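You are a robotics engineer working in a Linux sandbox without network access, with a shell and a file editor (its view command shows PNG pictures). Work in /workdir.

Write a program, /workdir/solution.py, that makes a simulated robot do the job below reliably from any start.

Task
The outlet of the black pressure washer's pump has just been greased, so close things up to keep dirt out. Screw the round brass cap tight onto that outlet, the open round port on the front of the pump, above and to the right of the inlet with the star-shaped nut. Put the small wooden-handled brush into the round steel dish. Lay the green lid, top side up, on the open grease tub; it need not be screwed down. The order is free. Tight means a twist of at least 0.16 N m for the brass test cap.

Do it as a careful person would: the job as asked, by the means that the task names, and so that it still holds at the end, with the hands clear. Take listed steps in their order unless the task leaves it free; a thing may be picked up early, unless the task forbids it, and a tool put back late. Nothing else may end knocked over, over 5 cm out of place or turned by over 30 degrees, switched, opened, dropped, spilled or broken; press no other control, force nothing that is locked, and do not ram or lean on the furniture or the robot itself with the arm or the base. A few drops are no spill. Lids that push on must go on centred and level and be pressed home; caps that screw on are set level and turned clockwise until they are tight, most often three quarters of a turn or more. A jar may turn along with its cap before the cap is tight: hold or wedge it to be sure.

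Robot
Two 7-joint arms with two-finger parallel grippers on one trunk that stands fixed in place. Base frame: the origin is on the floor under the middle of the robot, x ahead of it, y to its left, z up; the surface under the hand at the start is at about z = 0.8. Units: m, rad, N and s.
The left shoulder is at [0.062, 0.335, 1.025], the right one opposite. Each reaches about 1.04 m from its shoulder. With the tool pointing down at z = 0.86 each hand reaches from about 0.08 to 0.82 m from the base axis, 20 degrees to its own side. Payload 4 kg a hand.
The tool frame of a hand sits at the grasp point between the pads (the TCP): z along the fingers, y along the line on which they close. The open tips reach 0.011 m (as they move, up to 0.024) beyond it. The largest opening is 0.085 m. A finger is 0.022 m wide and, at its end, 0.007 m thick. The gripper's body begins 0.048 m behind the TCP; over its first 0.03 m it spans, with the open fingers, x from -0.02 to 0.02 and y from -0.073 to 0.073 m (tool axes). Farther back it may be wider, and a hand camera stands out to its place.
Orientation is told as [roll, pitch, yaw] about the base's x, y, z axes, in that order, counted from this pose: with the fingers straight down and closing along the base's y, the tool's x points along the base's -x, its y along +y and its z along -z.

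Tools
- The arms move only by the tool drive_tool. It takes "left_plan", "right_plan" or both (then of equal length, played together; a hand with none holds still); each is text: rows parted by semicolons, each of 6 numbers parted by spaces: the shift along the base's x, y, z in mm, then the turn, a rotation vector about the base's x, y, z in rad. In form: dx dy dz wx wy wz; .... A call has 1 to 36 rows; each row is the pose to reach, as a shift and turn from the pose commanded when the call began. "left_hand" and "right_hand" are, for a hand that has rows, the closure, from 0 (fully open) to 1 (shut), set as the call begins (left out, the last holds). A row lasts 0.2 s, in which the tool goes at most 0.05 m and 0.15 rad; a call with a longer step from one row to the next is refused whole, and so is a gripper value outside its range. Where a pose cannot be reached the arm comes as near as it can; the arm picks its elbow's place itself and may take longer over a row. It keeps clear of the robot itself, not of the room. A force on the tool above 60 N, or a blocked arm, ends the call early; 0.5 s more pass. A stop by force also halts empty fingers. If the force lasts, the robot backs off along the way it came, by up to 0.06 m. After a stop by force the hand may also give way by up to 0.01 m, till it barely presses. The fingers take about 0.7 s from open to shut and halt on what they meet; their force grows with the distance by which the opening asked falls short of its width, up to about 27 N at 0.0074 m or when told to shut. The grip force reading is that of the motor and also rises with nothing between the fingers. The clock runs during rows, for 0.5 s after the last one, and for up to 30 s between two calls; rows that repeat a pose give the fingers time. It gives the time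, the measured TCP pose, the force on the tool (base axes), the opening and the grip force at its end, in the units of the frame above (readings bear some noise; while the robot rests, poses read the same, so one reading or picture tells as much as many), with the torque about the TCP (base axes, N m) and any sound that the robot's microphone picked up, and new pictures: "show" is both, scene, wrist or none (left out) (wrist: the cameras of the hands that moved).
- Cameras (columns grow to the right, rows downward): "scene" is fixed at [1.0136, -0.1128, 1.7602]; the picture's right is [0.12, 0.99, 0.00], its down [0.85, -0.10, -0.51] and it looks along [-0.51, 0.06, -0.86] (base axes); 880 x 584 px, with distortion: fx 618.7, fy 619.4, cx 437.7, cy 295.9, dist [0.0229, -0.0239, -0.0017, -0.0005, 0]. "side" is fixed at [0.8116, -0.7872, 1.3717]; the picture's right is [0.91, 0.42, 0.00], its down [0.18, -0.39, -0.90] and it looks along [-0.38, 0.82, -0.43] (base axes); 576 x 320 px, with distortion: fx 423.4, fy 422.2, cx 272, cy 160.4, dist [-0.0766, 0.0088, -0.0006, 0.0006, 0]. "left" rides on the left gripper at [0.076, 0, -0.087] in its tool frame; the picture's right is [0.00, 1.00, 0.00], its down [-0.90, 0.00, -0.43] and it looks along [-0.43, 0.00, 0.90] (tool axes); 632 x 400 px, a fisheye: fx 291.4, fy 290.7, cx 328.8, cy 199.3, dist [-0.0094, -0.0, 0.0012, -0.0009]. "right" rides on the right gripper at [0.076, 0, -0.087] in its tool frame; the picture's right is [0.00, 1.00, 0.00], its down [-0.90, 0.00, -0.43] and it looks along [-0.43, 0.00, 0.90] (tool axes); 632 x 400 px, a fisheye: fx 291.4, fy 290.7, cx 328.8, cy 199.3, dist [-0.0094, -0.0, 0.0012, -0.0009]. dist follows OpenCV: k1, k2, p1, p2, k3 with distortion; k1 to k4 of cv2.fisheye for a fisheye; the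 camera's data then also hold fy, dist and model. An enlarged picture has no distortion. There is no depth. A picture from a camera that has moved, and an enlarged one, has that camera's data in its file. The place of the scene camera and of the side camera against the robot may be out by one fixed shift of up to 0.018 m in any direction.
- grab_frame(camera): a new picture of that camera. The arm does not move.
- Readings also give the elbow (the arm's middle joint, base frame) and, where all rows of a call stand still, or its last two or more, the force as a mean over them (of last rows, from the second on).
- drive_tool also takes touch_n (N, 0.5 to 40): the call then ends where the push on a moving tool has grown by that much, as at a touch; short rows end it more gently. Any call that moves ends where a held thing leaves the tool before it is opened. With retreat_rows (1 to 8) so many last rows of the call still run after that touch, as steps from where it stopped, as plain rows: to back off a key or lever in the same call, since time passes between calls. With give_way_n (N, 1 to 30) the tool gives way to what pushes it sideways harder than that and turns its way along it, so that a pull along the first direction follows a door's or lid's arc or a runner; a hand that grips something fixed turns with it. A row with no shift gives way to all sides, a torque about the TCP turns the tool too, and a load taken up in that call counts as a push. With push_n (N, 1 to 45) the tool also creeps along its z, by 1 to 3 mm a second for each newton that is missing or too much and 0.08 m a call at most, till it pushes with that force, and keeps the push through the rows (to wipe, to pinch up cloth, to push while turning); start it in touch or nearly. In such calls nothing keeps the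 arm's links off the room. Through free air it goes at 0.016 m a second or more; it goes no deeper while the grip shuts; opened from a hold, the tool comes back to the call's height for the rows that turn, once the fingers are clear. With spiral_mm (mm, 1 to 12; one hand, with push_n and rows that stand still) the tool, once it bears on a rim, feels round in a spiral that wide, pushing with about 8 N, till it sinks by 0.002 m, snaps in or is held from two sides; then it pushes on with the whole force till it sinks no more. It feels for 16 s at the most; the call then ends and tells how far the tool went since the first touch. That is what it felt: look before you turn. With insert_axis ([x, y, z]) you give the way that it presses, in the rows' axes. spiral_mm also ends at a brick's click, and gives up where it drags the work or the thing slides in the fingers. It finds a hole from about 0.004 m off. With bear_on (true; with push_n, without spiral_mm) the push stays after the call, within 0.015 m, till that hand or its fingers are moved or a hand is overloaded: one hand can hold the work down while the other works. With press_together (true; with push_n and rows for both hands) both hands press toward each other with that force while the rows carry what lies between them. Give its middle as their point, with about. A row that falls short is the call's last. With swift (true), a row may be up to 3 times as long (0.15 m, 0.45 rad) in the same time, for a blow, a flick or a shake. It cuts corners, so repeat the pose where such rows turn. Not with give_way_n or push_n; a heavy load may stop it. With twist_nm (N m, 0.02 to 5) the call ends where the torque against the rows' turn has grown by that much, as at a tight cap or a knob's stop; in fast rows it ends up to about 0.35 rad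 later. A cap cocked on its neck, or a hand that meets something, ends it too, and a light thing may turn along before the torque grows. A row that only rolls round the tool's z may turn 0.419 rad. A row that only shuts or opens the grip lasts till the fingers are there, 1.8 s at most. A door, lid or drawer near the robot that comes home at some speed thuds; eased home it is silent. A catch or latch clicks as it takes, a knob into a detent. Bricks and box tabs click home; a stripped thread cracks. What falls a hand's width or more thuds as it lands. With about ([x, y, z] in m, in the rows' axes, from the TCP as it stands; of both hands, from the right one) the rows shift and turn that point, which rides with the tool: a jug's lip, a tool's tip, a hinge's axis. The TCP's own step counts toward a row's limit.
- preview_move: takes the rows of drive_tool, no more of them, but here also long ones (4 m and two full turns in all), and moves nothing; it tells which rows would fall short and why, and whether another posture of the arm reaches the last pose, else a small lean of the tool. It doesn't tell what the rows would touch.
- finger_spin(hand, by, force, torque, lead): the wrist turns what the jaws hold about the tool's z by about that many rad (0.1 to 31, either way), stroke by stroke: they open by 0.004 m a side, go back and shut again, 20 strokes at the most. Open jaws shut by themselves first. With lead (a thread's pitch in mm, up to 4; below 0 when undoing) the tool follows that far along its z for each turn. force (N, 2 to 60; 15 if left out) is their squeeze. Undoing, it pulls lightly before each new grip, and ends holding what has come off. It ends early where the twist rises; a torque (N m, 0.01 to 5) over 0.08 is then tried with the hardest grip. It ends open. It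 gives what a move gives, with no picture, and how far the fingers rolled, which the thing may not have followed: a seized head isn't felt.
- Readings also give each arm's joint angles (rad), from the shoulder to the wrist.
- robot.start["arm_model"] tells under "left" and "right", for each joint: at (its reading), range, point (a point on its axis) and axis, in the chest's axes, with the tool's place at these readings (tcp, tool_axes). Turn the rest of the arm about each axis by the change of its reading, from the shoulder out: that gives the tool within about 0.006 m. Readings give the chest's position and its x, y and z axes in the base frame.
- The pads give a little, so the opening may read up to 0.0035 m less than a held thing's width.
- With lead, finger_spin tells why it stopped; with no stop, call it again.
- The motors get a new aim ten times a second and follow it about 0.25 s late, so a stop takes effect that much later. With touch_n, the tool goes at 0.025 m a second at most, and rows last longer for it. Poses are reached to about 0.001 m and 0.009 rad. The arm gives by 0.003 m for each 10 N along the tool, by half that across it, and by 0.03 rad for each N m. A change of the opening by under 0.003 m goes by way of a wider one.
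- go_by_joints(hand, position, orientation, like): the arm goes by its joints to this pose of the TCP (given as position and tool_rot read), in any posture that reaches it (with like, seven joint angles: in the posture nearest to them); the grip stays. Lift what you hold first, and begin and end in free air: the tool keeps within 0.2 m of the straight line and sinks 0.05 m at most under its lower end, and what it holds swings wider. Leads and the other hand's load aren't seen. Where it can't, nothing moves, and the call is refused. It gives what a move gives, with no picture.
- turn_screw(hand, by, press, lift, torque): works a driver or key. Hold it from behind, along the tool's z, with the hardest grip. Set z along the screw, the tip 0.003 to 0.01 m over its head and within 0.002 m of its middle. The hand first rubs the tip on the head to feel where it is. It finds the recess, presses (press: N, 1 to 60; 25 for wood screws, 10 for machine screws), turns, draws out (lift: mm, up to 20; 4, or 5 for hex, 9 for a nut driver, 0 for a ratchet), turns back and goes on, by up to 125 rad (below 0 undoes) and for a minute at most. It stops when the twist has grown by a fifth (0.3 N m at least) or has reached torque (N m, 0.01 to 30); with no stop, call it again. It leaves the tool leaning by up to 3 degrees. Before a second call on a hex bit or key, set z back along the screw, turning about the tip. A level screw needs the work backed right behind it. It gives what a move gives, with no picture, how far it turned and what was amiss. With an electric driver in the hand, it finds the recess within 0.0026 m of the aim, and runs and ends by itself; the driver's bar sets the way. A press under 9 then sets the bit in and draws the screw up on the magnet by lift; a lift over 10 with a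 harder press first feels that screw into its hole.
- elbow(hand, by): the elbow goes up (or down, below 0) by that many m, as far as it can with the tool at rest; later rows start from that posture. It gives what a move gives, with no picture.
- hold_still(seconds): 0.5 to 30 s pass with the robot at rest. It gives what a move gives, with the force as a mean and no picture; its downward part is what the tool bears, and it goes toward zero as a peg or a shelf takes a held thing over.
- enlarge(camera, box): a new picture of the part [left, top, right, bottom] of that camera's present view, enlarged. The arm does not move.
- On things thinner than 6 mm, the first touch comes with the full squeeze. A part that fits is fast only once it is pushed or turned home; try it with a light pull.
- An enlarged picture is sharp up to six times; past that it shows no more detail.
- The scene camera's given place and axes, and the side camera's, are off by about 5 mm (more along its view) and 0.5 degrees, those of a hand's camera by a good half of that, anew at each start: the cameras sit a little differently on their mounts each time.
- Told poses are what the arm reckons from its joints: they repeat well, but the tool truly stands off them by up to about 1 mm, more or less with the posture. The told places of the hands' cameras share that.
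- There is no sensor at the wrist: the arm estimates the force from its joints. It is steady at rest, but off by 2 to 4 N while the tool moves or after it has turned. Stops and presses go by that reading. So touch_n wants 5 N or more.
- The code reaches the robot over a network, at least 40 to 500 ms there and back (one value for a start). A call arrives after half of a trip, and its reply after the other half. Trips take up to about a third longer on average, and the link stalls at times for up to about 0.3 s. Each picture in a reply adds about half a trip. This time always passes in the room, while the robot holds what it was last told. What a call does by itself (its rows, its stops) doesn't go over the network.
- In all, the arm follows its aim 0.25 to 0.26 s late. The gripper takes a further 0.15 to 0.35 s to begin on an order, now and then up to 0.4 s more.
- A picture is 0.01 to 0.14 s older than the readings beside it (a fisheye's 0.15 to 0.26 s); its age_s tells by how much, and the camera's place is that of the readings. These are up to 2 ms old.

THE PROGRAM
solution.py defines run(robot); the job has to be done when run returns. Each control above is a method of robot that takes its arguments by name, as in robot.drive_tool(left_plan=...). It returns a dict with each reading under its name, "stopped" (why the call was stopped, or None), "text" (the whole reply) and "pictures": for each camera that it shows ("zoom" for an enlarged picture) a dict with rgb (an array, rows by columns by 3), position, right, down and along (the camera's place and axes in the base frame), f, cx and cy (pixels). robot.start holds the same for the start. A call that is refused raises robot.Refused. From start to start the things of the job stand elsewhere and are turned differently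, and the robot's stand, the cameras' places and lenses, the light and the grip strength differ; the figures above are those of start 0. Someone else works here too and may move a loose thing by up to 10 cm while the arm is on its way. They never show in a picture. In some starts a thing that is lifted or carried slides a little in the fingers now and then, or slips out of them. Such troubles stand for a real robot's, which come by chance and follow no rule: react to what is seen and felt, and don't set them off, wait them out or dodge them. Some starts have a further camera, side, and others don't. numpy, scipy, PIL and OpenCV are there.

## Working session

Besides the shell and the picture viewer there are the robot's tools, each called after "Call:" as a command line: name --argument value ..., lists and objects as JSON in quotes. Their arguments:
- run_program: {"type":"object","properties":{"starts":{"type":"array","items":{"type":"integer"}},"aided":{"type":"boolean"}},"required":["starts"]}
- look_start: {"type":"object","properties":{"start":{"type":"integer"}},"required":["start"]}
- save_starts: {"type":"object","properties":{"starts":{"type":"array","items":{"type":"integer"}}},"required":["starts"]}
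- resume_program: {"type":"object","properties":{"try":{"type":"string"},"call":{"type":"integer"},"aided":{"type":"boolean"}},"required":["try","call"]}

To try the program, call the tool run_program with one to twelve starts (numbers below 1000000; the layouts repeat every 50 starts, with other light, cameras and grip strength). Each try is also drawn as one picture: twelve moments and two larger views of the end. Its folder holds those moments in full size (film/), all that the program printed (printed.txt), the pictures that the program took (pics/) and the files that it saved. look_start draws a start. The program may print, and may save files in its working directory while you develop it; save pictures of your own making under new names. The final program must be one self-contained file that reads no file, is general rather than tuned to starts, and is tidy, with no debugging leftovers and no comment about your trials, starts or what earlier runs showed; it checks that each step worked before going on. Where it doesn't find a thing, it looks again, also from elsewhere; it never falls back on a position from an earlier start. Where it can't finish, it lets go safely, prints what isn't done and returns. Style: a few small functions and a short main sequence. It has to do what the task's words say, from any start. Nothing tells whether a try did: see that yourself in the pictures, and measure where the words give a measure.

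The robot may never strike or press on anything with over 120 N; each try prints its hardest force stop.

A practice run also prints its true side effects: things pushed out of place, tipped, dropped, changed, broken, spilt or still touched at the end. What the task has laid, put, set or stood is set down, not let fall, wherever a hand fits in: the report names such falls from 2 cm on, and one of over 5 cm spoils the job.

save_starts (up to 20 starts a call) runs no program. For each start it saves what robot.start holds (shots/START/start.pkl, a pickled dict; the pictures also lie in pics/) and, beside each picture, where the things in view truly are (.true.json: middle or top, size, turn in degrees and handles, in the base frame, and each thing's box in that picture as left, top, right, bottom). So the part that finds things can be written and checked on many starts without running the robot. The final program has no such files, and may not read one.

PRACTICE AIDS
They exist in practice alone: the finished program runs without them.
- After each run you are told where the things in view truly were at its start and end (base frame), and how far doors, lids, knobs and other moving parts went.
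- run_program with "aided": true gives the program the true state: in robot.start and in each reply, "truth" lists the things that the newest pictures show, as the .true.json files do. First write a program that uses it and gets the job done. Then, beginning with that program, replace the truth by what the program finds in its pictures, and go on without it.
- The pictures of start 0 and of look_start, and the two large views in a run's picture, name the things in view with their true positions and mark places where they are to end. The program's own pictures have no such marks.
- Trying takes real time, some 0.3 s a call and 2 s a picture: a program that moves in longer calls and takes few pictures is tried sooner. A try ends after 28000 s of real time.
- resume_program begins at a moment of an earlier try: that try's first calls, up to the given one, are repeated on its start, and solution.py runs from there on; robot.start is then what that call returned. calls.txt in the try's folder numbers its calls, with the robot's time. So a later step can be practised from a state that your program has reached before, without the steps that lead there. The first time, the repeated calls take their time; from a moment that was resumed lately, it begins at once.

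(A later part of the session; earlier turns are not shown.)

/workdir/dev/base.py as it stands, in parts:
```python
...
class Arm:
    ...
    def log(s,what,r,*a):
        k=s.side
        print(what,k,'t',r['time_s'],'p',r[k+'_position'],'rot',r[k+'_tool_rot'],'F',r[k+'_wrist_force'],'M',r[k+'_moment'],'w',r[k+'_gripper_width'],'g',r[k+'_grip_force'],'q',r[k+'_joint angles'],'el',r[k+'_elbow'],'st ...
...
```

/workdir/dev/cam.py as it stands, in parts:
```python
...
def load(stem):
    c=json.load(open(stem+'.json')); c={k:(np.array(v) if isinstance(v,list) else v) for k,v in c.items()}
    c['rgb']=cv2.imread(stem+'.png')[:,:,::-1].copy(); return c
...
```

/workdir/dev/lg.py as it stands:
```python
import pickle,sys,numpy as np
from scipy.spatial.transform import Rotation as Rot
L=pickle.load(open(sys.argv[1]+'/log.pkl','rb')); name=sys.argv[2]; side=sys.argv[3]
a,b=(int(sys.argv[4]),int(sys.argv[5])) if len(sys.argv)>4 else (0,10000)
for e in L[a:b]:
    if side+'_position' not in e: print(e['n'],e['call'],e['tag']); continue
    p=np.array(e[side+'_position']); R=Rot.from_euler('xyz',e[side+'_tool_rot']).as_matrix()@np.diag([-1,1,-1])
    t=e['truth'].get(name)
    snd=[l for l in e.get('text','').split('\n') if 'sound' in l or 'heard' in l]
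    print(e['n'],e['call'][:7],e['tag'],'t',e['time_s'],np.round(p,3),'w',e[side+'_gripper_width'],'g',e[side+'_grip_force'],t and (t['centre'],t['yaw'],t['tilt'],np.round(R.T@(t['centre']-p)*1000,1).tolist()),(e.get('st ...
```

Call:
run_program --starts '[2,3,4,5,6,7,8,9]' --aided true

```text
start 2: the program ran to its end; ended at 220 s after 86 calls; force stops 0; side effects: none; picture: runs/012_start2/film.png
truly, at the start (base frame, m): small grease brush middle [0.536, -0.135, 0.804], turned 82.0 degrees; parts dish top [0.4, -0.397, 0.814], turned 43.0 degrees; pressure washer middle [0.774, -0.125, 0.929], turned -90.0 degrees; lid of the grease tub middle [0.428, 0.29, 0.805], turned -49.0 degrees; tub of silicone grease middle [0.64, 0.164, 0.82], turned 32.0 degrees; brass test cap middle [0.42, -0.02, 0.809], turned -90.0 degrees; hose nipple for the inlet middle [0.535, 0.23, 0.821], turned -90.0 degrees; steel parts dish middle [0.4, -0.397, 0.821], turned 43.0 degrees
truly, at the end (base frame, m): small grease brush middle [0.399, -0.404, 0.833], turned 82.0 degrees; parts dish top [0.401, -0.395, 0.814], turned 43.0 degrees; pressure washer middle [0.774, -0.125, 0.929], turned -90.0 degrees; lid of the grease tub middle [0.641, 0.164, 0.839], turned -51.0 degrees; tub of silicone grease middle [0.641, 0.164, 0.82], turned 32.0 degrees; brass test cap middle [0.703, -0.002, 0.965], turned -90.0 degrees; inlet swivel nut middle [0.714, 0.031, 0.911], turned to 0.0 degrees (shut 0.0, open 360.0); inlet screen middle [0.714, 0.031, 0.911], turned -90.0 degrees; gauge needle middle [0.751, 0.055, 1.029], turned to -0.0 degrees (shut 0.0, open 270.0); pressure knob middle [0.766, 0.012, 1.031], turned to 0.0 degrees (shut 0.0, open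 270.0); brass jetter middle [0.607, 0.03, 0.806], turned 28.0 degrees; washer hood middle [0.76, -0.145, 1.023], turned to -0.0 degrees (shut 0.0, open 100.0); washer switch middle [0.684, -0.222, 0.929], turned to 0.0 degrees (shut 0.0, open 90.0); bent steel pick middle [0.617, -0.142, 0.805], turned 86.0 degrees; release sleeve of the hose coupler middle [0.77, 0.183, 0.817], slid to -0.0 (shut 0.0, open 0.005); orange hose coupler middle [0.77, 0.199, 0.816], turned -28.0 degrees
truly, parts that move: upper left drawer of the work bench slides from 0 (shut) to 360 (open) mm: 0 at the start, 0 to 0 on the way, 0 at the end; release sleeve of the hose coupler slides from 0 (shut) to 5 (open) mm: -0 at the start, -0 to -0 on the way, -0 at the end; lower left drawer of the work bench slides from 0 (shut) to 360 (open) mm: 0 at the start, 0 to 0 on the way, 0 at the end; inlet swivel nut turns from 0 (shut) to 360 (open) degrees: -0 at the start, -0 to -0 on the way, 0 at the end; upper middle drawer of the work bench slides from 0 (shut) to 360 (open) mm: 0 at the start, 0 to 0 on the way, 0 at the end; lower middle drawer of the work bench slides from 0 (shut) to 360 (open) mm: 0 at the start, 0 to 0 on the way, 0 at the end; pressure knob turns from 0 (shut) to 270 (open) degrees: 0 at the start, 0 to 0 on the way, 0 at the end; washer hood turns from 0 (shut) to 100 (open) degrees: -0 at the start, -0 to -0 on the way, -0 at the end
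MOVED late lid [0.428 0.29  0.805] [0.355 0.279 0.805] False
lid [0.    0.    0.019]
brush 0.843 [-0.002 -0.009  0.012] [0.813, 0.854]
 it sank and bears again, or i [-0.     -0.0005 -0.    ]
the twist at the wrist rose to the torqu 0.0 ['fingers rolled: 11.903']
cap [ 0.003  -0.0005 -0.    ] 218.2

start 3: the program ran to its end; ended at 145 s after 80 calls; force stops 0; side effects: none; picture: runs/012_start3/film.png
truly, at the start (base frame, m): small grease brush middle [0.586, -0.135, 0.804], turned 82.0 degrees; parts dish top [0.459, -0.19, 0.814], turned 172.0 degrees; pressure washer middle [0.824, -0.125, 0.929], turned -90.0 degrees; lid of the grease tub middle [0.444, 0.291, 0.805], turned -179.0 degrees; tub of silicone grease middle [0.513, 0.072, 0.82], turned -127.0 degrees; steel parts dish middle [0.459, -0.19, 0.821], turned 172.0 degrees; brass test cap middle [0.47, -0.02, 0.809], turned -90.0 degrees
truly, at the end (base frame, m): small grease brush middle [0.457, -0.199, 0.833], turned 81.0 degrees; parts dish top [0.46, -0.189, 0.814], turned 174.0 degrees; pressure washer middle [0.824, -0.125, 0.929], turned -90.0 degrees; lid of the grease tub middle [0.514, 0.071, 0.839], turned 158.0 degrees; tub of silicone grease middle [0.514, 0.071, 0.82], turned -127.0 degrees; brass test cap middle [0.753, -0.002, 0.965], turned -90.0 degrees; inlet swivel nut middle [0.764, 0.031, 0.911], turned to 0.0 degrees (shut 0.0, open 360.0); inlet screen middle [0.764, 0.031, 0.911], turned -90.0 degrees; gauge needle middle [0.801, 0.055, 1.029], turned to -0.0 degrees (shut 0.0, open 270.0); pressure knob middle [0.816, 0.012, 1.031], turned to 0.0 degrees (shut 0.0, open 270.0); brass jetter middle [0.657, 0.03, 0.806], turned 28.0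 degrees; washer hood middle [0.81, -0.145, 1.023], turned to -0.0 degrees (shut 0.0, open 100.0); washer switch middle [0.734, -0.222, 0.929], turned to 0.0 degrees (shut 0.0, open 90.0); bent steel pick middle [0.667, -0.142, 0.805], turned 86.0 degrees; release sleeve of the hose coupler middle [0.82, 0.183, 0.817], slid to -0.0 (shut 0.0, open 0.005); orange hose coupler middle [0.82, 0.199, 0.816], turned -28.0 degrees
truly, parts that move: upper left drawer of the work bench slides from 0 (shut) to 360 (open) mm: 0 at the start, 0 to 0 on the way, 0 at the end; lower left drawer of the work bench slides from 0 (shut) to 360 (open) mm: 0 at the start, 0 to 0 on the way, 0 at the end; release sleeve of the hose coupler slides from 0 (shut) to 5 (open) mm: -0 at the start, -0 to -0 on the way, -0 at the end; upper middle drawer of the work bench slides from 0 (shut) to 360 (open) mm: 0 at the start, 0 to 0 on the way, 0 at the end; inlet swivel nut turns from 0 (shut) to 360 (open) degrees: -0 at the start, -0 to -0 on the way, 0 at the end; pressure knob turns from 0 (shut) to 270 (open) degrees: 0 at the start, 0 to 0 on the way, 0 at the end; lower middle drawer of the work bench slides from 0 (shut) to 360 (open) mm: 0 at the start, 0 to 0 on the way, 0 at the end; washer switch turns from 0 (shut) to 90 (open) degrees: 0 at the start, 0 to 0 on the way, 0 at the end
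lid [0.    0.    0.019]
brush 0.845 [-0.003 -0.01   0.012] [0.813, 0.854]
 it sank and bears again, or i [ 0.     -0.0005 -0.    ]
the twist at the wrist rose to the torqu 0.0 ['fingers rolled: 11.903']
cap [ 0.003  -0.0005 -0.    ] 145.0

start 4: the program ran to its end; ended at 164 s after 80 calls; force stops 0; side effects: none; picture: runs/012_start4/film.png
truly, at the start (base frame, m): small grease brush middle [0.536, -0.185, 0.804], turned 82.0 degrees; parts dish top [0.421, -0.453, 0.814], turned 98.0 degrees; pressure washer middle [0.774, -0.175, 0.929], turned -90.0 degrees; lid of the grease tub middle [0.454, 0.281, 0.805], turned -69.0 degrees; tub of silicone grease middle [0.623, 0.124, 0.82], turned 104.0 degrees; brass test cap middle [0.42, -0.07, 0.809], turned -90.0 degrees; hose nipple for the inlet middle [0.535, 0.18, 0.821], turned -90.0 degrees; pressure knob middle [0.766, -0.038, 1.031], turned to 0.0 degrees (shut 0.0, open 270.0)
truly, at the end (base frame, m): small grease brush middle [0.42, -0.46, 0.833], turned 81.0 degrees; parts dish top [0.421, -0.451, 0.814], turned 98.0 degrees; pressure washer middle [0.774, -0.175, 0.929], turned -90.0 degrees; lid of the grease tub middle [0.623, 0.124, 0.839], turned -82.0 degrees; tub of silicone grease middle [0.623, 0.124, 0.82], turned 104.0 degrees; brass test cap middle [0.703, -0.052, 0.965], turned -90.0 degrees; inlet swivel nut middle [0.714, -0.019, 0.911], turned to 0.0 degrees (shut 0.0, open 360.0); inlet screen middle [0.714, -0.019, 0.911], turned -90.0 degrees; gauge needle middle [0.751, 0.005, 1.029], turned to -0.0 degrees (shut 0.0, open 270.0); pressure knob middle [0.766, -0.038, 1.031], turned to 0.0 degrees (shut 0.0, open 270.0); brass jetter middle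 [0.607, -0.02, 0.806], turned 28.0 degrees; washer hood middle [0.76, -0.195, 1.023], turned to -0.0 degrees (shut 0.0, open 100.0); washer switch middle [0.684, -0.272, 0.929], turned to 0.0 degrees (shut 0.0, open 90.0); bent steel pick middle [0.617, -0.192, 0.805], turned 86.0 degrees; release sleeve of the hose coupler middle [0.77, 0.133, 0.817], slid to -0.0 (shut 0.0, open 0.005); orange hose coupler middle [0.77, 0.149, 0.816], turned -28.0 degrees
truly, parts that move: pressure knob turns from 0 (shut) to 270 (open) degrees: 0 at the start, 0 to 0 on the way, 0 at the end; upper left drawer of the work bench slides from 0 (shut) to 360 (open) mm: 0 at the start, 0 to 0 on the way, 0 at the end; release sleeve of the hose coupler slides from 0 (shut) to 5 (open) mm: -0 at the start, -0 to -0 on the way, -0 at the end; lower left drawer of the work bench slides from 0 (shut) to 360 (open) mm: 0 at the start, 0 to 0 on the way, 0 at the end; inlet swivel nut turns from 0 (shut) to 360 (open) degrees: -0 at the start, -0 to -0 on the way, 0 at the end; upper middle drawer of the work bench slides from 0 (shut) to 360 (open) mm: 0 at the start, 0 to 0 on the way, 0 at the end; washer hood turns from 0 (shut) to 100 (open) degrees: -0 at the start, -0 to -0 on the way, -0 at the end; washer switch turns from 0 (shut) to 90 (open) degrees: 0 at the start, 0 to 0 on the way, 0 at the end
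lid [0.    0.    0.019]
brush 0.841 [-0.001 -0.009  0.012] [0.813, 0.854]
 it sank and bears again, or i [-0.     -0.0005 -0.    ]
the twist at the wrist rose to the torqu 0.0 ['fingers rolled: 11.729']
cap [ 0.003  -0.0005 -0.    ] 163.8

start 5: the program ran to its end; ended at 177 s after 86 calls; force stops 0; side effects: none; picture: runs/012_start5/film.png
truly, at the start (base frame, m): small grease brush middle [0.586, -0.185, 0.804], turned 82.0 degrees; parts dish top [0.399, -0.361, 0.814], turned -53.0 degrees; pressure washer middle [0.824, -0.175, 0.929], turned -90.0 degrees; lid of the grease tub middle [0.344, 0.298, 0.805], turned 24.0 degrees; tub of silicone grease middle [0.585, 0.093, 0.82], turned -114.0 degrees; steel parts dish middle [0.399, -0.361, 0.821], turned -53.0 degrees; brass test cap middle [0.47, -0.07, 0.809], turned -90.0 degrees
truly, at the end (base frame, m): small grease brush middle [0.403, -0.367, 0.833], turned 107.0 degrees; parts dish top [0.399, -0.361, 0.814], turned -52.0 degrees; pressure washer middle [0.824, -0.175, 0.929], turned -90.0 degrees; lid of the grease tub middle [0.585, 0.092, 0.839], turned 7.0 degrees; tub of silicone grease middle [0.585, 0.092, 0.82], turned -114.0 degrees; brass test cap middle [0.753, -0.052, 0.965], turned -90.0 degrees; inlet swivel nut middle [0.764, -0.019, 0.911], turned to 0.0 degrees (shut 0.0, open 360.0); inlet screen middle [0.764, -0.019, 0.911], turned -90.0 degrees; gauge needle middle [0.801, 0.005, 1.029], turned to -0.0 degrees (shut 0.0, open 270.0); pressure knob middle [0.816, -0.038, 1.031], turned to 0.0 degrees (shut 0.0, open 270.0); brass jetter middle [0.657, -0.02, 0.806], turned 28.0 degrees; washer hood middle [0.81, -0.195, 1.023], turned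 to -0.0 degrees (shut 0.0, open 100.0); washer switch middle [0.734, -0.272, 0.929], turned to 0.0 degrees (shut 0.0, open 90.0); bent steel pick middle [0.667, -0.192, 0.805], turned 86.0 degrees; release sleeve of the hose coupler middle [0.82, 0.133, 0.817], slid to -0.0 (shut 0.0, open 0.005); orange hose coupler middle [0.82, 0.149, 0.816], turned -28.0 degrees
truly, parts that move: upper left drawer of the work bench slides from 0 (shut) to 360 (open) mm: 0 at the start, 0 to 0 on the way, 0 at the end; lower left drawer of the work bench slides from 0 (shut) to 360 (open) mm: 0 at the start, 0 to 0 on the way, 0 at the end; upper middle drawer of the work bench slides from 0 (shut) to 360 (open) mm: 0 at the start, 0 to 0 on the way, 0 at the end; inlet swivel nut turns from 0 (shut) to 360 (open) degrees: -0 at the start, -0 to -0 on the way, 0 at the end; release sleeve of the hose coupler slides from 0 (shut) to 5 (open) mm: -0 at the start, -0 to -0 on the way, -0 at the end; pressure knob turns from 0 (shut) to 270 (open) degrees: 0 at the start, 0 to 0 on the way, 0 at the end; washer hood turns from 0 (shut) to 100 (open) degrees: -0 at the start, -0 to -0 on the way, -0 at the end; motor fan turns from 0 (shut) to 360 (open) degrees: 0 at the start, 0 to 0 on the way, -0 at the end
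lid [0.    0.    0.019]
MOVED late brush [ 0.586 -0.185  0.804] [ 0.5   -0.223  0.804] False
brush 0.848 [ 0.004 -0.006  0.012] [0.812, 0.854]
 it sank and bears again, or i [ 0.     -0.0005 -0.    ]
the twist at the wrist rose to the torqu 0.1 ['fingers rolled: 11.903']
cap [ 0.003  -0.0005 -0.    ] 175.7

start 6: the program ran to its end; ended at 157 s after 80 calls; force stops 0; side effects: none; picture: runs/012_start6/film.png
truly, at the start (base frame, m): small grease brush middle [0.536, -0.185, 0.804], turned 82.0 degrees; parts dish top [0.32, -0.309, 0.814], turned -49.0 degrees; pressure washer middle [0.774, -0.175, 0.929], turned -90.0 degrees; lid of the grease tub middle [0.503, 0.037, 0.805], turned -36.0 degrees; tub of silicone grease middle [0.354, 0.195, 0.82], turned 12.0 degrees; steel parts dish middle [0.32, -0.309, 0.821], turned -49.0 degrees; brass test cap middle [0.42, -0.07, 0.809], turned -90.0 degrees; hose nipple for the inlet middle [0.535, 0.18, 0.821], turned -90.0 degrees; washer switch middle [0.684, -0.272, 0.929], turned to 0.0 degrees (shut 0.0, open 90.0)
truly, at the end (base frame, m): small grease brush middle [0.321, -0.314, 0.833], turned 80.0 degrees; parts dish top [0.322, -0.308, 0.814], turned -47.0 degrees; pressure washer middle [0.774, -0.175, 0.929], turned -90.0 degrees; lid of the grease tub middle [0.354, 0.194, 0.839], turned -28.0 degrees; tub of silicone grease middle [0.354, 0.194, 0.82], turned 12.0 degrees; brass test cap middle [0.703, -0.052, 0.965], turned -90.0 degrees; inlet swivel nut middle [0.714, -0.019, 0.911], turned to 0.0 degrees (shut 0.0, open 360.0); inlet screen middle [0.714, -0.019, 0.911], turned -90.0 degrees; gauge needle middle [0.751, 0.005, 1.029], turned to -0.0 degrees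 (shut 0.0, open 270.0); pressure knob middle [0.766, -0.038, 1.031], turned to 0.0 degrees (shut 0.0, open 270.0); brass jetter middle [0.607, -0.02, 0.806], turned 28.0 degrees; washer hood middle [0.76, -0.195, 1.023], turned to -0.0 degrees (shut 0.0, open 100.0); washer switch middle [0.684, -0.272, 0.929], turned to 0.0 degrees (shut 0.0, open 90.0); bent steel pick middle [0.617, -0.192, 0.805], turned 86.0 degrees; release sleeve of the hose coupler middle [0.77, 0.133, 0.817], slid to -0.0 (shut 0.0, open 0.005); orange hose coupler middle [0.77, 0.149, 0.816], turned -28.0 degrees
truly, parts that move: washer switch turns from 0 (shut) to 90 (open) degrees: 0 at the start, 0 to 0 on the way, 0 at the end; inlet swivel nut turns from 0 (shut) to 360 (open) degrees: -0 at the start, -0 to -0 on the way, 0 at the end; upper middle drawer of the work bench slides from 0 (shut) to 360 (open) mm: 0 at the start, 0 to 0 on the way, 0 at the end; release sleeve of the hose coupler slides from 0 (shut) to 5 (open) mm: -0 at the start, -0 to -0 on the way, -0 at the end; pressure knob turns from 0 (shut) to 270 (open) degrees: 0 at the start, 0 to 0 on the way, 0 at the end; lower middle drawer of the work bench slides from 0 (shut) to 360 (open) mm: 0 at the start, 0 to 0 on the way, 0 at the end; upper left drawer of the work bench slides from 0 (shut) to 360 (open) mm: 0 at the start, 0 to 0 on the way, 0 at the end; lower left drawer of the work bench slides from 0 (shut) to 360 (open) mm: 0 at the start, 0 to 0 on the way, 0 at the end
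lid [0.    0.    0.019]
brush 0.842 [-0.001 -0.006  0.012] [0.813, 0.853]
 it sank and bears again, or i [-0.     -0.0005 -0.    ]
the twist at the wrist rose to the torqu 0.0 ['fingers rolled: 11.903']
cap [ 0.003  -0.0005 -0.    ] 156.4

start 7: the program ran to its end; ended at 195 s after 80 calls; force stops 0; side effects: none; picture: runs/012_start7/film.png
truly, at the start (base frame, m): small grease brush middle [0.636, -0.185, 0.804], turned 82.0 degrees; parts dish top [0.452, -0.316, 0.814], turned 137.0 degrees; pressure washer middle [0.874, -0.175, 0.929], turned -90.0 degrees; lid of the grease tub middle [0.546, 0.238, 0.805], turned -1.0 degrees; tub of silicone grease middle [0.382, 0.073, 0.82], turned 82.0 degrees; steel parts dish middle [0.452, -0.316, 0.821], turned 137.0 degrees; brass test cap middle [0.52, -0.07, 0.809], turned -90.0 degrees
truly, at the end (base frame, m): small grease brush middle [0.451, -0.322, 0.833], turned 83.0 degrees; parts dish top [0.452, -0.315, 0.814], turned 136.0 degrees; pressure washer middle [0.874, -0.175, 0.929], turned -90.0 degrees; lid of the grease tub middle [0.382, 0.073, 0.839], turned -30.0 degrees; tub of silicone grease middle [0.382, 0.073, 0.82], turned 82.0 degrees; brass test cap middle [0.803, -0.052, 0.965], turned -90.0 degrees; inlet swivel nut middle [0.814, -0.019, 0.911], turned to 0.0 degrees (shut 0.0, open 360.0); gauge needle middle [0.851, 0.005, 1.029], turned to -0.0 degrees (shut 0.0, open 270.0); pressure knob middle [0.866, -0.038, 1.031], turned to 0.0 degrees (shut 0.0, open 270.0); brass jetter middle [0.707, -0.02, 0.806], turned 28.0 degrees; washer hood middle [0.86, -0.195, 1.023], turned to -0.0 degrees (shut 0.0, open 100.0); washer switch middle [0.784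, -0.272, 0.929], turned to 0.0 degrees (shut 0.0, open 90.0); bent steel pick middle [0.717, -0.192, 0.805], turned 86.0 degrees; release sleeve of the hose coupler middle [0.87, 0.133, 0.817], slid to -0.0 (shut 0.0, open 0.005); orange hose coupler middle [0.87, 0.149, 0.816], turned -28.0 degrees; hose nipple for the inlet middle [0.635, 0.18, 0.821], turned -90.0 degrees
truly, parts that move: upper left drawer of the work bench slides from 0 (shut) to 360 (open) mm: 0 at the start, 0 to 0 on the way, 0 at the end; release sleeve of the hose coupler slides from 0 (shut) to 5 (open) mm: -0 at the start, -0 to -0 on the way, -0 at the end; inlet swivel nut turns from 0 (shut) to 360 (open) degrees: -0 at the start, -0 to -0 on the way, 0 at the end; lower left drawer of the work bench slides from 0 (shut) to 360 (open) mm: 0 at the start, 0 to 0 on the way, 0 at the end; upper middle drawer of the work bench slides from 0 (shut) to 360 (open) mm: 0 at the start, 0 to 0 on the way, 0 at the end; lower middle drawer of the work bench slides from 0 (shut) to 360 (open) mm: 0 at the start, 0 to 0 on the way, 0 at the end; washer switch turns from 0 (shut) to 90 (open) degrees: 0 at the start, 0 to 0 on the way, 0 at the end; washer hood turns from 0 (shut) to 100 (open) degrees: -0 at the start, -0 to -0 on the way, -0 at the end
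lid [0.    0.    0.019]
brush 0.841 [-0.001 -0.007  0.012] [0.813, 0.853]
SLID cap mid [-0.0009 -0.0018 -0.0002] 0.0299 [0.665, -0.053, 0.956] 57
 it sank and bears again, or i [ 0.     -0.0005 -0.    ]
the twist at the wrist rose to the torqu 0.2 ['fingers rolled: 12.374']
cap [ 0.003  -0.0005 -0.    ] 193.8

start 8: the program ran to its end; ended at 194 s after 107 calls; force stops 0; side effects: none; picture: runs/012_start8/film.png
truly, at the start (base frame, m): small grease brush middle [0.586, -0.235, 0.804], turned 82.0 degrees; parts dish top [0.365, -0.366, 0.814], turned 15.0 degrees; pressure washer middle [0.824, -0.224, 0.929], turned -90.0 degrees; lid of the grease tub middle [0.374, 0.261, 0.805], turned 107.0 degrees; tub of silicone grease middle [0.365, -0.207, 0.82], turned -25.0 degrees; steel parts dish middle [0.365, -0.366, 0.821], turned 15.0 degrees; pressure knob middle [0.816, -0.087, 1.031], turned to 0.0 degrees (shut 0.0, open 270.0); brass test cap middle [0.47, -0.12, 0.809], turned -90.0 degrees; hose nipple for the inlet middle [0.585, 0.13, 0.821], turned -90.0 degrees; inlet swivel nut middle [0.764, -0.069, 0.911], turned to -0.0 degrees (shut 0.0, open 360.0); inlet screen middle [0.764, -0.069, 0.911], turned -90.0 degrees; brass jetter middle [0.657, -0.069, 0.806], turned 28.0 degrees
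truly, at the end (base frame, m): small grease brush middle [0.364, -0.373, 0.833], turned 82.0 degrees; parts dish top [0.366, -0.365, 0.814], turned 16.0 degrees; pressure washer middle [0.824, -0.225, 0.929], turned -90.0 degrees; lid of the grease tub middle [0.365, -0.207, 0.839], turned 63.0 degrees; tub of silicone grease middle [0.365, -0.207, 0.82], turned -25.0 degrees; brass test cap middle [0.753, -0.102, 0.965], turned 90.0 degrees; inlet swivel nut middle [0.764, -0.069, 0.911], turned to -0.0 degrees (shut 0.0, open 360.0); inlet screen middle [0.764, -0.069, 0.911], turned -90.0 degrees; gauge needle middle [0.801, -0.045, 1.029], turned to -0.0 degrees (shut 0.0, open 270.0); pressure knob middle [0.816, -0.087, 1.031], turned to 0.0 degrees (shut 0.0, open 270.0); brass jetter middle [0.657, -0.069, 0.806], turned 28.0 degrees; washer hood middle [0.81, -0.245, 1.023], turned to -0.0 degrees (shut 0.0, open 100.0); washer switch middle [0.734, -0.322, 0.929], turned to 0.0 degrees (shut 0.0, open 90.0); bent steel pick middle [0.667, -0.242, 0.805], turned 86.0 degrees; release sleeve of the hose coupler middle [0.82, 0.083, 0.817], slid to -0.0 (shut 0.0, open 0.005); orange hose coupler middle [0.82, 0.099, 0.816], turned -28.0 degrees
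truly, parts that move: pressure knob turns from 0 (shut) to 270 (open) degrees: 0 at the start, 0 to 0 on the way, 0 at the end; inlet swivel nut turns from 0 (shut) to 360 (open) degrees: -0 at the start, -0 to -0 on the way, -0 at the end; upper left drawer of the work bench slides from 0 (shut) to 360 (open) mm: 0 at the start, 0 to 0 on the way, 0 at the end; lower left drawer of the work bench slides from 0 (shut) to 360 (open) mm: 0 at the start, 0 to 0 on the way, 0 at the end; upper middle drawer of the work bench slides from 0 (shut) to 360 (open) mm: 0 at the start, 0 to 0 on the way, 0 at the end; lower middle drawer of the work bench slides from 0 (shut) to 360 (open) mm: 0 at the start, 0 to 0 on the way, 0 at the end; washer switch turns from 0 (shut) to 90 (open) degrees: 0 at the start, 0 to 0 on the way, 0 at the end; washer hood turns from 0 (shut) to 100 (open) degrees: -0 at the start, -0 to -0 on the way, -0 at the end
SLID lid over [0.045  0.114  0.0817] 0.0 [0.385, -0.036, 0.805] 0
lid [0.    0.    0.019]
SLID brush over [0.095  0.1204 0.0947] 0.0 [0.504, -0.283, 0.804] 23
brush 0.842 [-0.002 -0.008  0.012] [0.813, 0.854]
 [-0.01   -0.0005 -0.    ]
None 0.0 ['fingers rolled: 15.533']
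cap [ 0.003  -0.0015 -0.    ] 194.2

start 9: the program ran to its end; ended at 183 s after 80 calls; force stops 0; side effects: none; picture: runs/012_start9/film.png
truly, at the start (base frame, m): small grease brush middle [0.636, -0.235, 0.804], turned 82.0 degrees; parts dish top [0.506, -0.286, 0.814], turned 107.0 degrees; pressure washer middle [0.874, -0.225, 0.929], turned -90.0 degrees; lid of the grease tub middle [0.465, 0.239, 0.805], turned -164.0 degrees; tub of silicone grease middle [0.39, 0.11, 0.82], turned 80.0 degrees; brass test cap middle [0.52, -0.12, 0.809], turned -90.0 degrees; steel parts dish middle [0.506, -0.286, 0.821], turned 107.0 degrees
truly, at the end (base frame, m): small grease brush middle [0.506, -0.292, 0.833], turned 82.0 degrees; parts dish top [0.507, -0.285, 0.814], turned 108.0 degrees; pressure washer middle [0.874, -0.225, 0.929], turned -90.0 degrees; lid of the grease tub middle [0.39, 0.11, 0.839], turned 176.0 degrees; tub of silicone grease middle [0.39, 0.11, 0.82], turned 80.0 degrees; brass test cap middle [0.803, -0.102, 0.965], turned -90.0 degrees; inlet swivel nut middle [0.814, -0.069, 0.911], turned to 0.0 degrees (shut 0.0, open 360.0); inlet screen middle [0.814, -0.069, 0.911], turned -90.0 degrees; gauge needle middle [0.851, -0.045, 1.029], turned to -0.0 degrees (shut 0.0, open 270.0); pressure knob middle [0.866, -0.088, 1.031], turned to 0.0 degrees (shut 0.0, open 270.0); brass jetter middle [0.707, -0.07, 0.806], turned 28.0 degrees; washer hood middle [0.86, -0.245, 1.023], turned to -0.0 degrees (shut 0.0, open 100.0); washer switch middle [0.784, -0.322, 0.929], turned to 0.0 degrees (shut 0.0, open 90.0); bent steel pick middle [0.717, -0.242, 0.805], turned 86.0 degrees; release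 sleeve of the hose coupler middle [0.87, 0.083, 0.817], slid to -0.0 (shut 0.0, open 0.005); orange hose coupler middle [0.87, 0.099, 0.816], turned -28.0 degrees
truly, parts that move: upper left drawer of the work bench slides from 0 (shut) to 360 (open) mm: 0 at the start, 0 to 0 on the way, 0 at the end; lower left drawer of the work bench slides from 0 (shut) to 360 (open) mm: 0 at the start, 0 to 0 on the way, 0 at the end; release sleeve of the hose coupler slides from 0 (shut) to 5 (open) mm: -0 at the start, -0 to -0 on the way, -0 at the end; upper middle drawer of the work bench slides from 0 (shut) to 360 (open) mm: 0 at the start, 0 to 0 on the way, 0 at the end; inlet swivel nut turns from 0 (shut) to 360 (open) degrees: -0 at the start, -0 to -0 on the way, 0 at the end; lower middle drawer of the work bench slides from 0 (shut) to 360 (open) mm: 0 at the start, 0 to 0 on the way, 0 at the end; washer switch turns from 0 (shut) to 90 (open) degrees: 0 at the start, 0 to 0 on the way, 0 at the end; washer hood turns from 0 (shut) to 100 (open) degrees: -0 at the start, -0 to -0 on the way, -0 at the end
lid [0.    0.    0.019]
brush 0.842 [-0.001 -0.007  0.012] [0.813, 0.853]
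SLID cap close [ 0.0004 -0.0009  0.0012] 0.03 [0.785, -0.102, 0.965] 90
 it sank and bears again, or i [ 0.     -0.0005 -0.    ]
the twist at the wrist rose to the torqu 0.0 ['fingers rolled: 12.619']
cap [ 0.003  -0.0005 -0.    ] 181.9
```

```bash
cd /workdir; python3 dev/lg.py runs/012_start8 cap right 92 110 | grep -v '^[0-9]* \(enlarge\|grab\)'; python3 dev/lg.py runs/012_start8 lid left 8 24 | grep -v '^[0-9]* \(enlarge\|grab\)';  python3 dev/lg.py runs/012_start8 brush right 42 60 | grep -v '^[0-9]* \(enlarge\|grab\)'; python3 - <<'E'
import pickle
L=pickle.load(open('/workdir/runs/012_start8/log.pkl','rb'))
for e in L:
    if 'spiral_mm' in e['kw'] or e['call']=='finger_spin': print(e['n'],e['text'])
for e in L[14:18]:
    if e['call']=='drive_tool': print(e['text'][:300])
E
for i in 2 3 4 5 6 7 8 9; do python3 - <<E
import pickle
L=pickle.load(open('/workdir/runs/012_start$i/log.pkl','rb'))
print($i,max(e.get('right_grip_force',0) for e in L),max(e.get('left_grip_force',0) for e in L))
E
done
```

```text
92 drive_t  t 104.6 [ 0.47  -0.12   0.828] w 0.0299 g 44.1 ([0.47, -0.12, 0.81], -90.0, 0, [-0.4, -0.1, 17.7]) 
93 drive_t  t 105.7 [ 0.47  -0.12   0.918] w 0.0299 g 43.8 ([0.47, -0.12, 0.901], -90.0, 0, [-0.0, 0.2, 16.9]) 
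95 drive_t  t 108.5 [ 0.6   -0.1    0.965] w 0.0299 g 43.9 ([0.615, -0.1, 0.956], -118.0, 57, [-0.7, 0.1, 17.3]) 
97 drive_t  t 110.3 [ 0.69  -0.1    0.964] w 0.0299 g 43.9 ([0.707, -0.101, 0.965], -91.0, 90, [-1.2, 0.2, 17.3]) 
100 drive_t  t 111.3 [ 0.717 -0.101  0.964] w 0.0299 g 43.5 ([0.734, -0.101, 0.966], -90.0, 90, [-1.2, 0.8, 17.2]) 
102 drive_t  t 129.0 [ 0.723 -0.1    0.964] w 0.0299 g 43.7 ([0.74, -0.101, 0.965], -90.0, 90, [-1.1, 0.5, 16.9]) 
104 finger_  t 193.3 [ 0.733 -0.102  0.964] w 0.0449 g 0.0 ([0.753, -0.102, 0.965], 90.0, 90, [0.2, -0.7, 20.3]) 
105 drive_t  t 194.2 [ 0.692 -0.103  0.964] w 0.0449 g 0.1 ([0.753, -0.102, 0.965], 90.0, 90, [0.1, -0.6, 60.7]) 
10 drive_t  t 13.9 [0.374 0.261 0.818] w 0.0853 g 0.0 ([0.374, 0.261, 0.805], 107.0, 0, [-0.5, -0.3, 12.5]) 
12 drive_t  t 16.0 [0.374 0.261 0.818] w 0.0711 g 43.5 ([0.374, 0.261, 0.806], 107.0, 0, [-0.5, -0.3, 11.9]) 
13 drive_t  t 17.0 [0.374 0.261 0.898] w 0.0711 g 43.3 ([0.374, 0.261, 0.886], 107.0, 0, [-0.1, -0.1, 12.3]) 
15 drive_t  t 20.2 [ 0.388 -0.159  0.899] w 0.0 g 35.3 ([0.385, -0.036, 0.805], 75.0, 0, [44.9, 113.9, 95.0]) stopped in row 13 (left hand): the held thing left the tool;
19 drive_t  t 23.5 [ 0.386 -0.034  0.9  ] w 0.0847 g 0.1 ([0.385, -0.036, 0.805], 75.0, 0, [1.9, 0.6, 95.4]) 
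22 drive_t  t 26.5 [ 0.385 -0.036  0.9  ] w 0.0847 g 0.0 ([0.385, -0.036, 0.805], 75.0, 0, [-0.1, -0.7, 94.9]) 
42 drive_t  t 51.9 [ 0.586 -0.234  0.9  ] w 0.0343 g 0.1 ([0.586, -0.235, 0.804], 82.0, 23, [-0.4, 0.4, 95.9]) 
45 drive_t  t 55.6 [ 0.585 -0.236  0.825] w 0.0343 g 0.1 ([0.586, -0.235, 0.804], 82.0, 23, [0.8, 1.1, 21.2]) 
47 drive_t  t 57.7 [ 0.586 -0.235  0.825] w 0.0085 g 43.9 ([0.586, -0.235, 0.805], 82.0, 23, [0.5, 0.1, 20.4]) 
48 drive_t  t 58.7 [ 0.586 -0.236  0.906] w 0.0085 g 43.9 ([0.585, -0.236, 0.885], 82.0, 23, [0.3, -0.6, 20.8]) 
50 drive_t  t 61.0 [ 0.372 -0.361  0.919] w 0.0 g 35.7 ([0.504, -0.283, 0.804], 82.0, 23, [95.3, 119.8, 115.5]) stopped in row 7 (right hand): the held thing left the tool; heard: thud
54 drive_t  t 63.5 [ 0.505 -0.284  0.9  ] w 0.034 g 0.0 ([0.504, -0.283, 0.804], 82.0, 23, [0.7, -1.1, 95.9]) 
57 drive_t  t 68.0 [ 0.504 -0.282  0.826] w 0.034 g 0.0 ([0.504, -0.283, 0.804], 82.0, 23, [-0.6, 0.0, 21.7]) 
59 drive_t  t 70.1 [ 0.504 -0.282  0.826] w 0.0085 g 43.4 ([0.504, -0.283, 0.805], 82.0, 19, [-0.6, 0.0, 20.7]) 
102 time_s: 129.0
left_position: [0.3298, 0.3492, 1.2008]
left_tool_rot: [-0.002, -0.002, 0.503]
left_wrist_force: [0.2, -0.1, -1.8]
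left_mean force: [0.37, 0.02, -1.85]
left_moment: [-0.04, 0.17, -0.11]
left_gripper_width: 0.0853
left_grip_force: 0.1
left_joint angles: [0.079, -0.094, 0.134, 1.452, 0.012, 1.78, 2.697]
left_elbow: [0.0221, 0.338, 1.444]
right_position: [0.7231, -0.1005, 0.9638]
right_tool_rot: [1.576, -0.775, -1.576]
right_wrist_force: [-14.8, -1.2, -0.2]
right_mean force: [-12.2, -0.8, -3.32]
right_moment: [-0.06, -0.66, 0.14]
right_gripper_width: 0.0299
right_grip_force: 43.7
right_joint angles: [0.157, 1.094, -0.623, 1.918, 2.74, 1.613, -0.213]
right_elbow: [0.4279, -0.278, 1.2208]
right joints allow a turn about the tool's z of: [3.316, -5.411]
the right tool went since the first touch: [0.0001, -0.0002, -0.0009]
chest position: [-0.0005, 0.0, 1.0249]
chest axes: [[1.0, 0.0, 0.0004], [0.0, 1.0, 0.0], [-0.0004, 0.0, 1.0]]
104 time_s: 193.3
left_position: [0.3302, 0.3492, 1.2006]
left_tool_rot: [-0.002, -0.002, 0.503]
left_wrist_force: [-0.6, 0.6, -1.4]
left_mean force: [-0.55, 0.66, -1.44]
left_moment: [-0.05, 0.0, 0.14]
left_gripper_width: 0.0853
left_grip_force: 0.1
left_joint angles: [0.079, -0.094, 0.134, 1.452, 0.012, 1.78, 2.697]
left_elbow: [0.0221, 0.338, 1.444]
right_position: [0.7327, -0.1025, 0.9643]
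right_tool_rot: [-1.581, 0.942, 1.567]
right_wrist_force: [-7.4, -2.8, 3.7]
right_mean force: [-7.35, -2.73, 3.45]
right_moment: [-0.1, 0.45, 0.25]
right_gripper_width: 0.0449
right_grip_force: 0.0
right_joint angles: [-0.016, 1.251, -0.915, 1.892, 2.906, 1.677, -2.908]
right_elbow: [0.4579, -0.344, 1.162]
chest position: [-0.0001, 0.0, 1.0249]
chest axes: [[1.0, 0.0, 0.0], [0.0, 1.0, 0.0], [0.0, 0.0, 1.0]]
fingers rolled: 15.533
strokes: 6
time_s: 20.2
left_position: [0.3875, -0.1588, 0.8994]
left_tool_rot: [0.003, 0.005, -0.358]
left_wrist_force: [0.5, -0.6, 0.6]
left_moment: [0.23, 0.02, -0.23]
left_gripper_width: 0.0
left_grip_force: 35.3
left_joint angles: [0.831, 0.81, -0.309, 1.147, 0.236, 1.223, 2.368]
left_elbow: [0.269, 0.11,
2 25.1 25.1
3 33.6 33.0
4 35.3 35.3
5 24.4 23.9
6 43.2 43.0
7 30.1 30.1
8 44.2 44.5
9 21.9 21.9
```

```bash
cd /workdir; cat > dev/ds.py <<'E'
import pickle,glob,json,cv2,numpy as np,os
from scipy.spatial.transform import Rotation as Rot
def load(stem):
    c=json.load(open(stem+'.json')); c={k:(np.array(v) if isinstance(v,list) else v) for k,v in c.items()}
    c['rgb']=cv2.imread(stem+'.png')[:,:,::-1].copy(); c['stem']=stem; return c
def shots(run):
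    """(tag, camera, stem, truth, entry with poses) for each picture of a spied run"""
    L=pickle.load(open(run+'/log.pkl','rb')); fs=sorted(glob.glob(run+'/pics/*.png')); out=[]; T={}; last=None
    groups={}
    for f in fs: groups.setdefault(os.path.basename(f)[:3],[]).append(f)
    groups=[groups[k] for k in sorted(groups)]; i=0
    for e in L:
        T={**T,**e['truth']}
        if 'left_position' in e: last=e
        if e['pics']:
            for f in groups[i]: out.append((e['tag'],os.path.basename(f)[4:-4],f[:-4],T,last))
            i+=1
    assert i==len(groups),(i,len(groups))
    return out
def pose(e,side): return np.array(e[side+'_position']),Rot.from_euler('xyz',e[side+'_tool_rot']).as_matrix()@np.diag([-1.,1,-1])
def pick(pattern,tags,cam):
    return [s for r in sorted(glob.glob(pattern)) if os.path.exists(r+'/log.pkl') for s in shots(r) if s[0] in tags and s[1] in cam]
def sheet(ims,cols,size,out='/workdir/view/a.png',labels=None):
    ims=[cv2.resize(i,size,interpolation=cv2.INTER_AREA) for i in ims]
    for k,i in enumerate(ims):
        if labels: cv2.putText(i,str(labels[k]),(3,14),0,.45,(255,0,0),1)
    while len(ims)%cols: ims.append(ims[0]*0)
    cv2.imwrite(out,np.vstack([np.hstack(ims[k:k+cols]) for k in range(0,len(ims),cols)])[:,:,::-1])
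E
python3 - <<'E'
import sys; sys.path.insert(0,'/workdir/dev')
from ds import *
ims=[];lab=[]
for i in (2,3,4,5,6,7,8,9):
    S=shots(f'/workdir/runs/012_start{i}')
    for tag in ('cap-hover','cap-down','cap-lift','outlet','outlet-cap','cap-close','cap-done'):
        s=[s for s in S if s[0]==tag and s[1]=='zoom'][-1 if tag!='outlet' else 1]
        ims.append(load(s[2])['rgb']); lab.append(f'{i} {tag}')
sheet(ims,7,(220,220),labels=lab)
E
```

```text
(no output)
```

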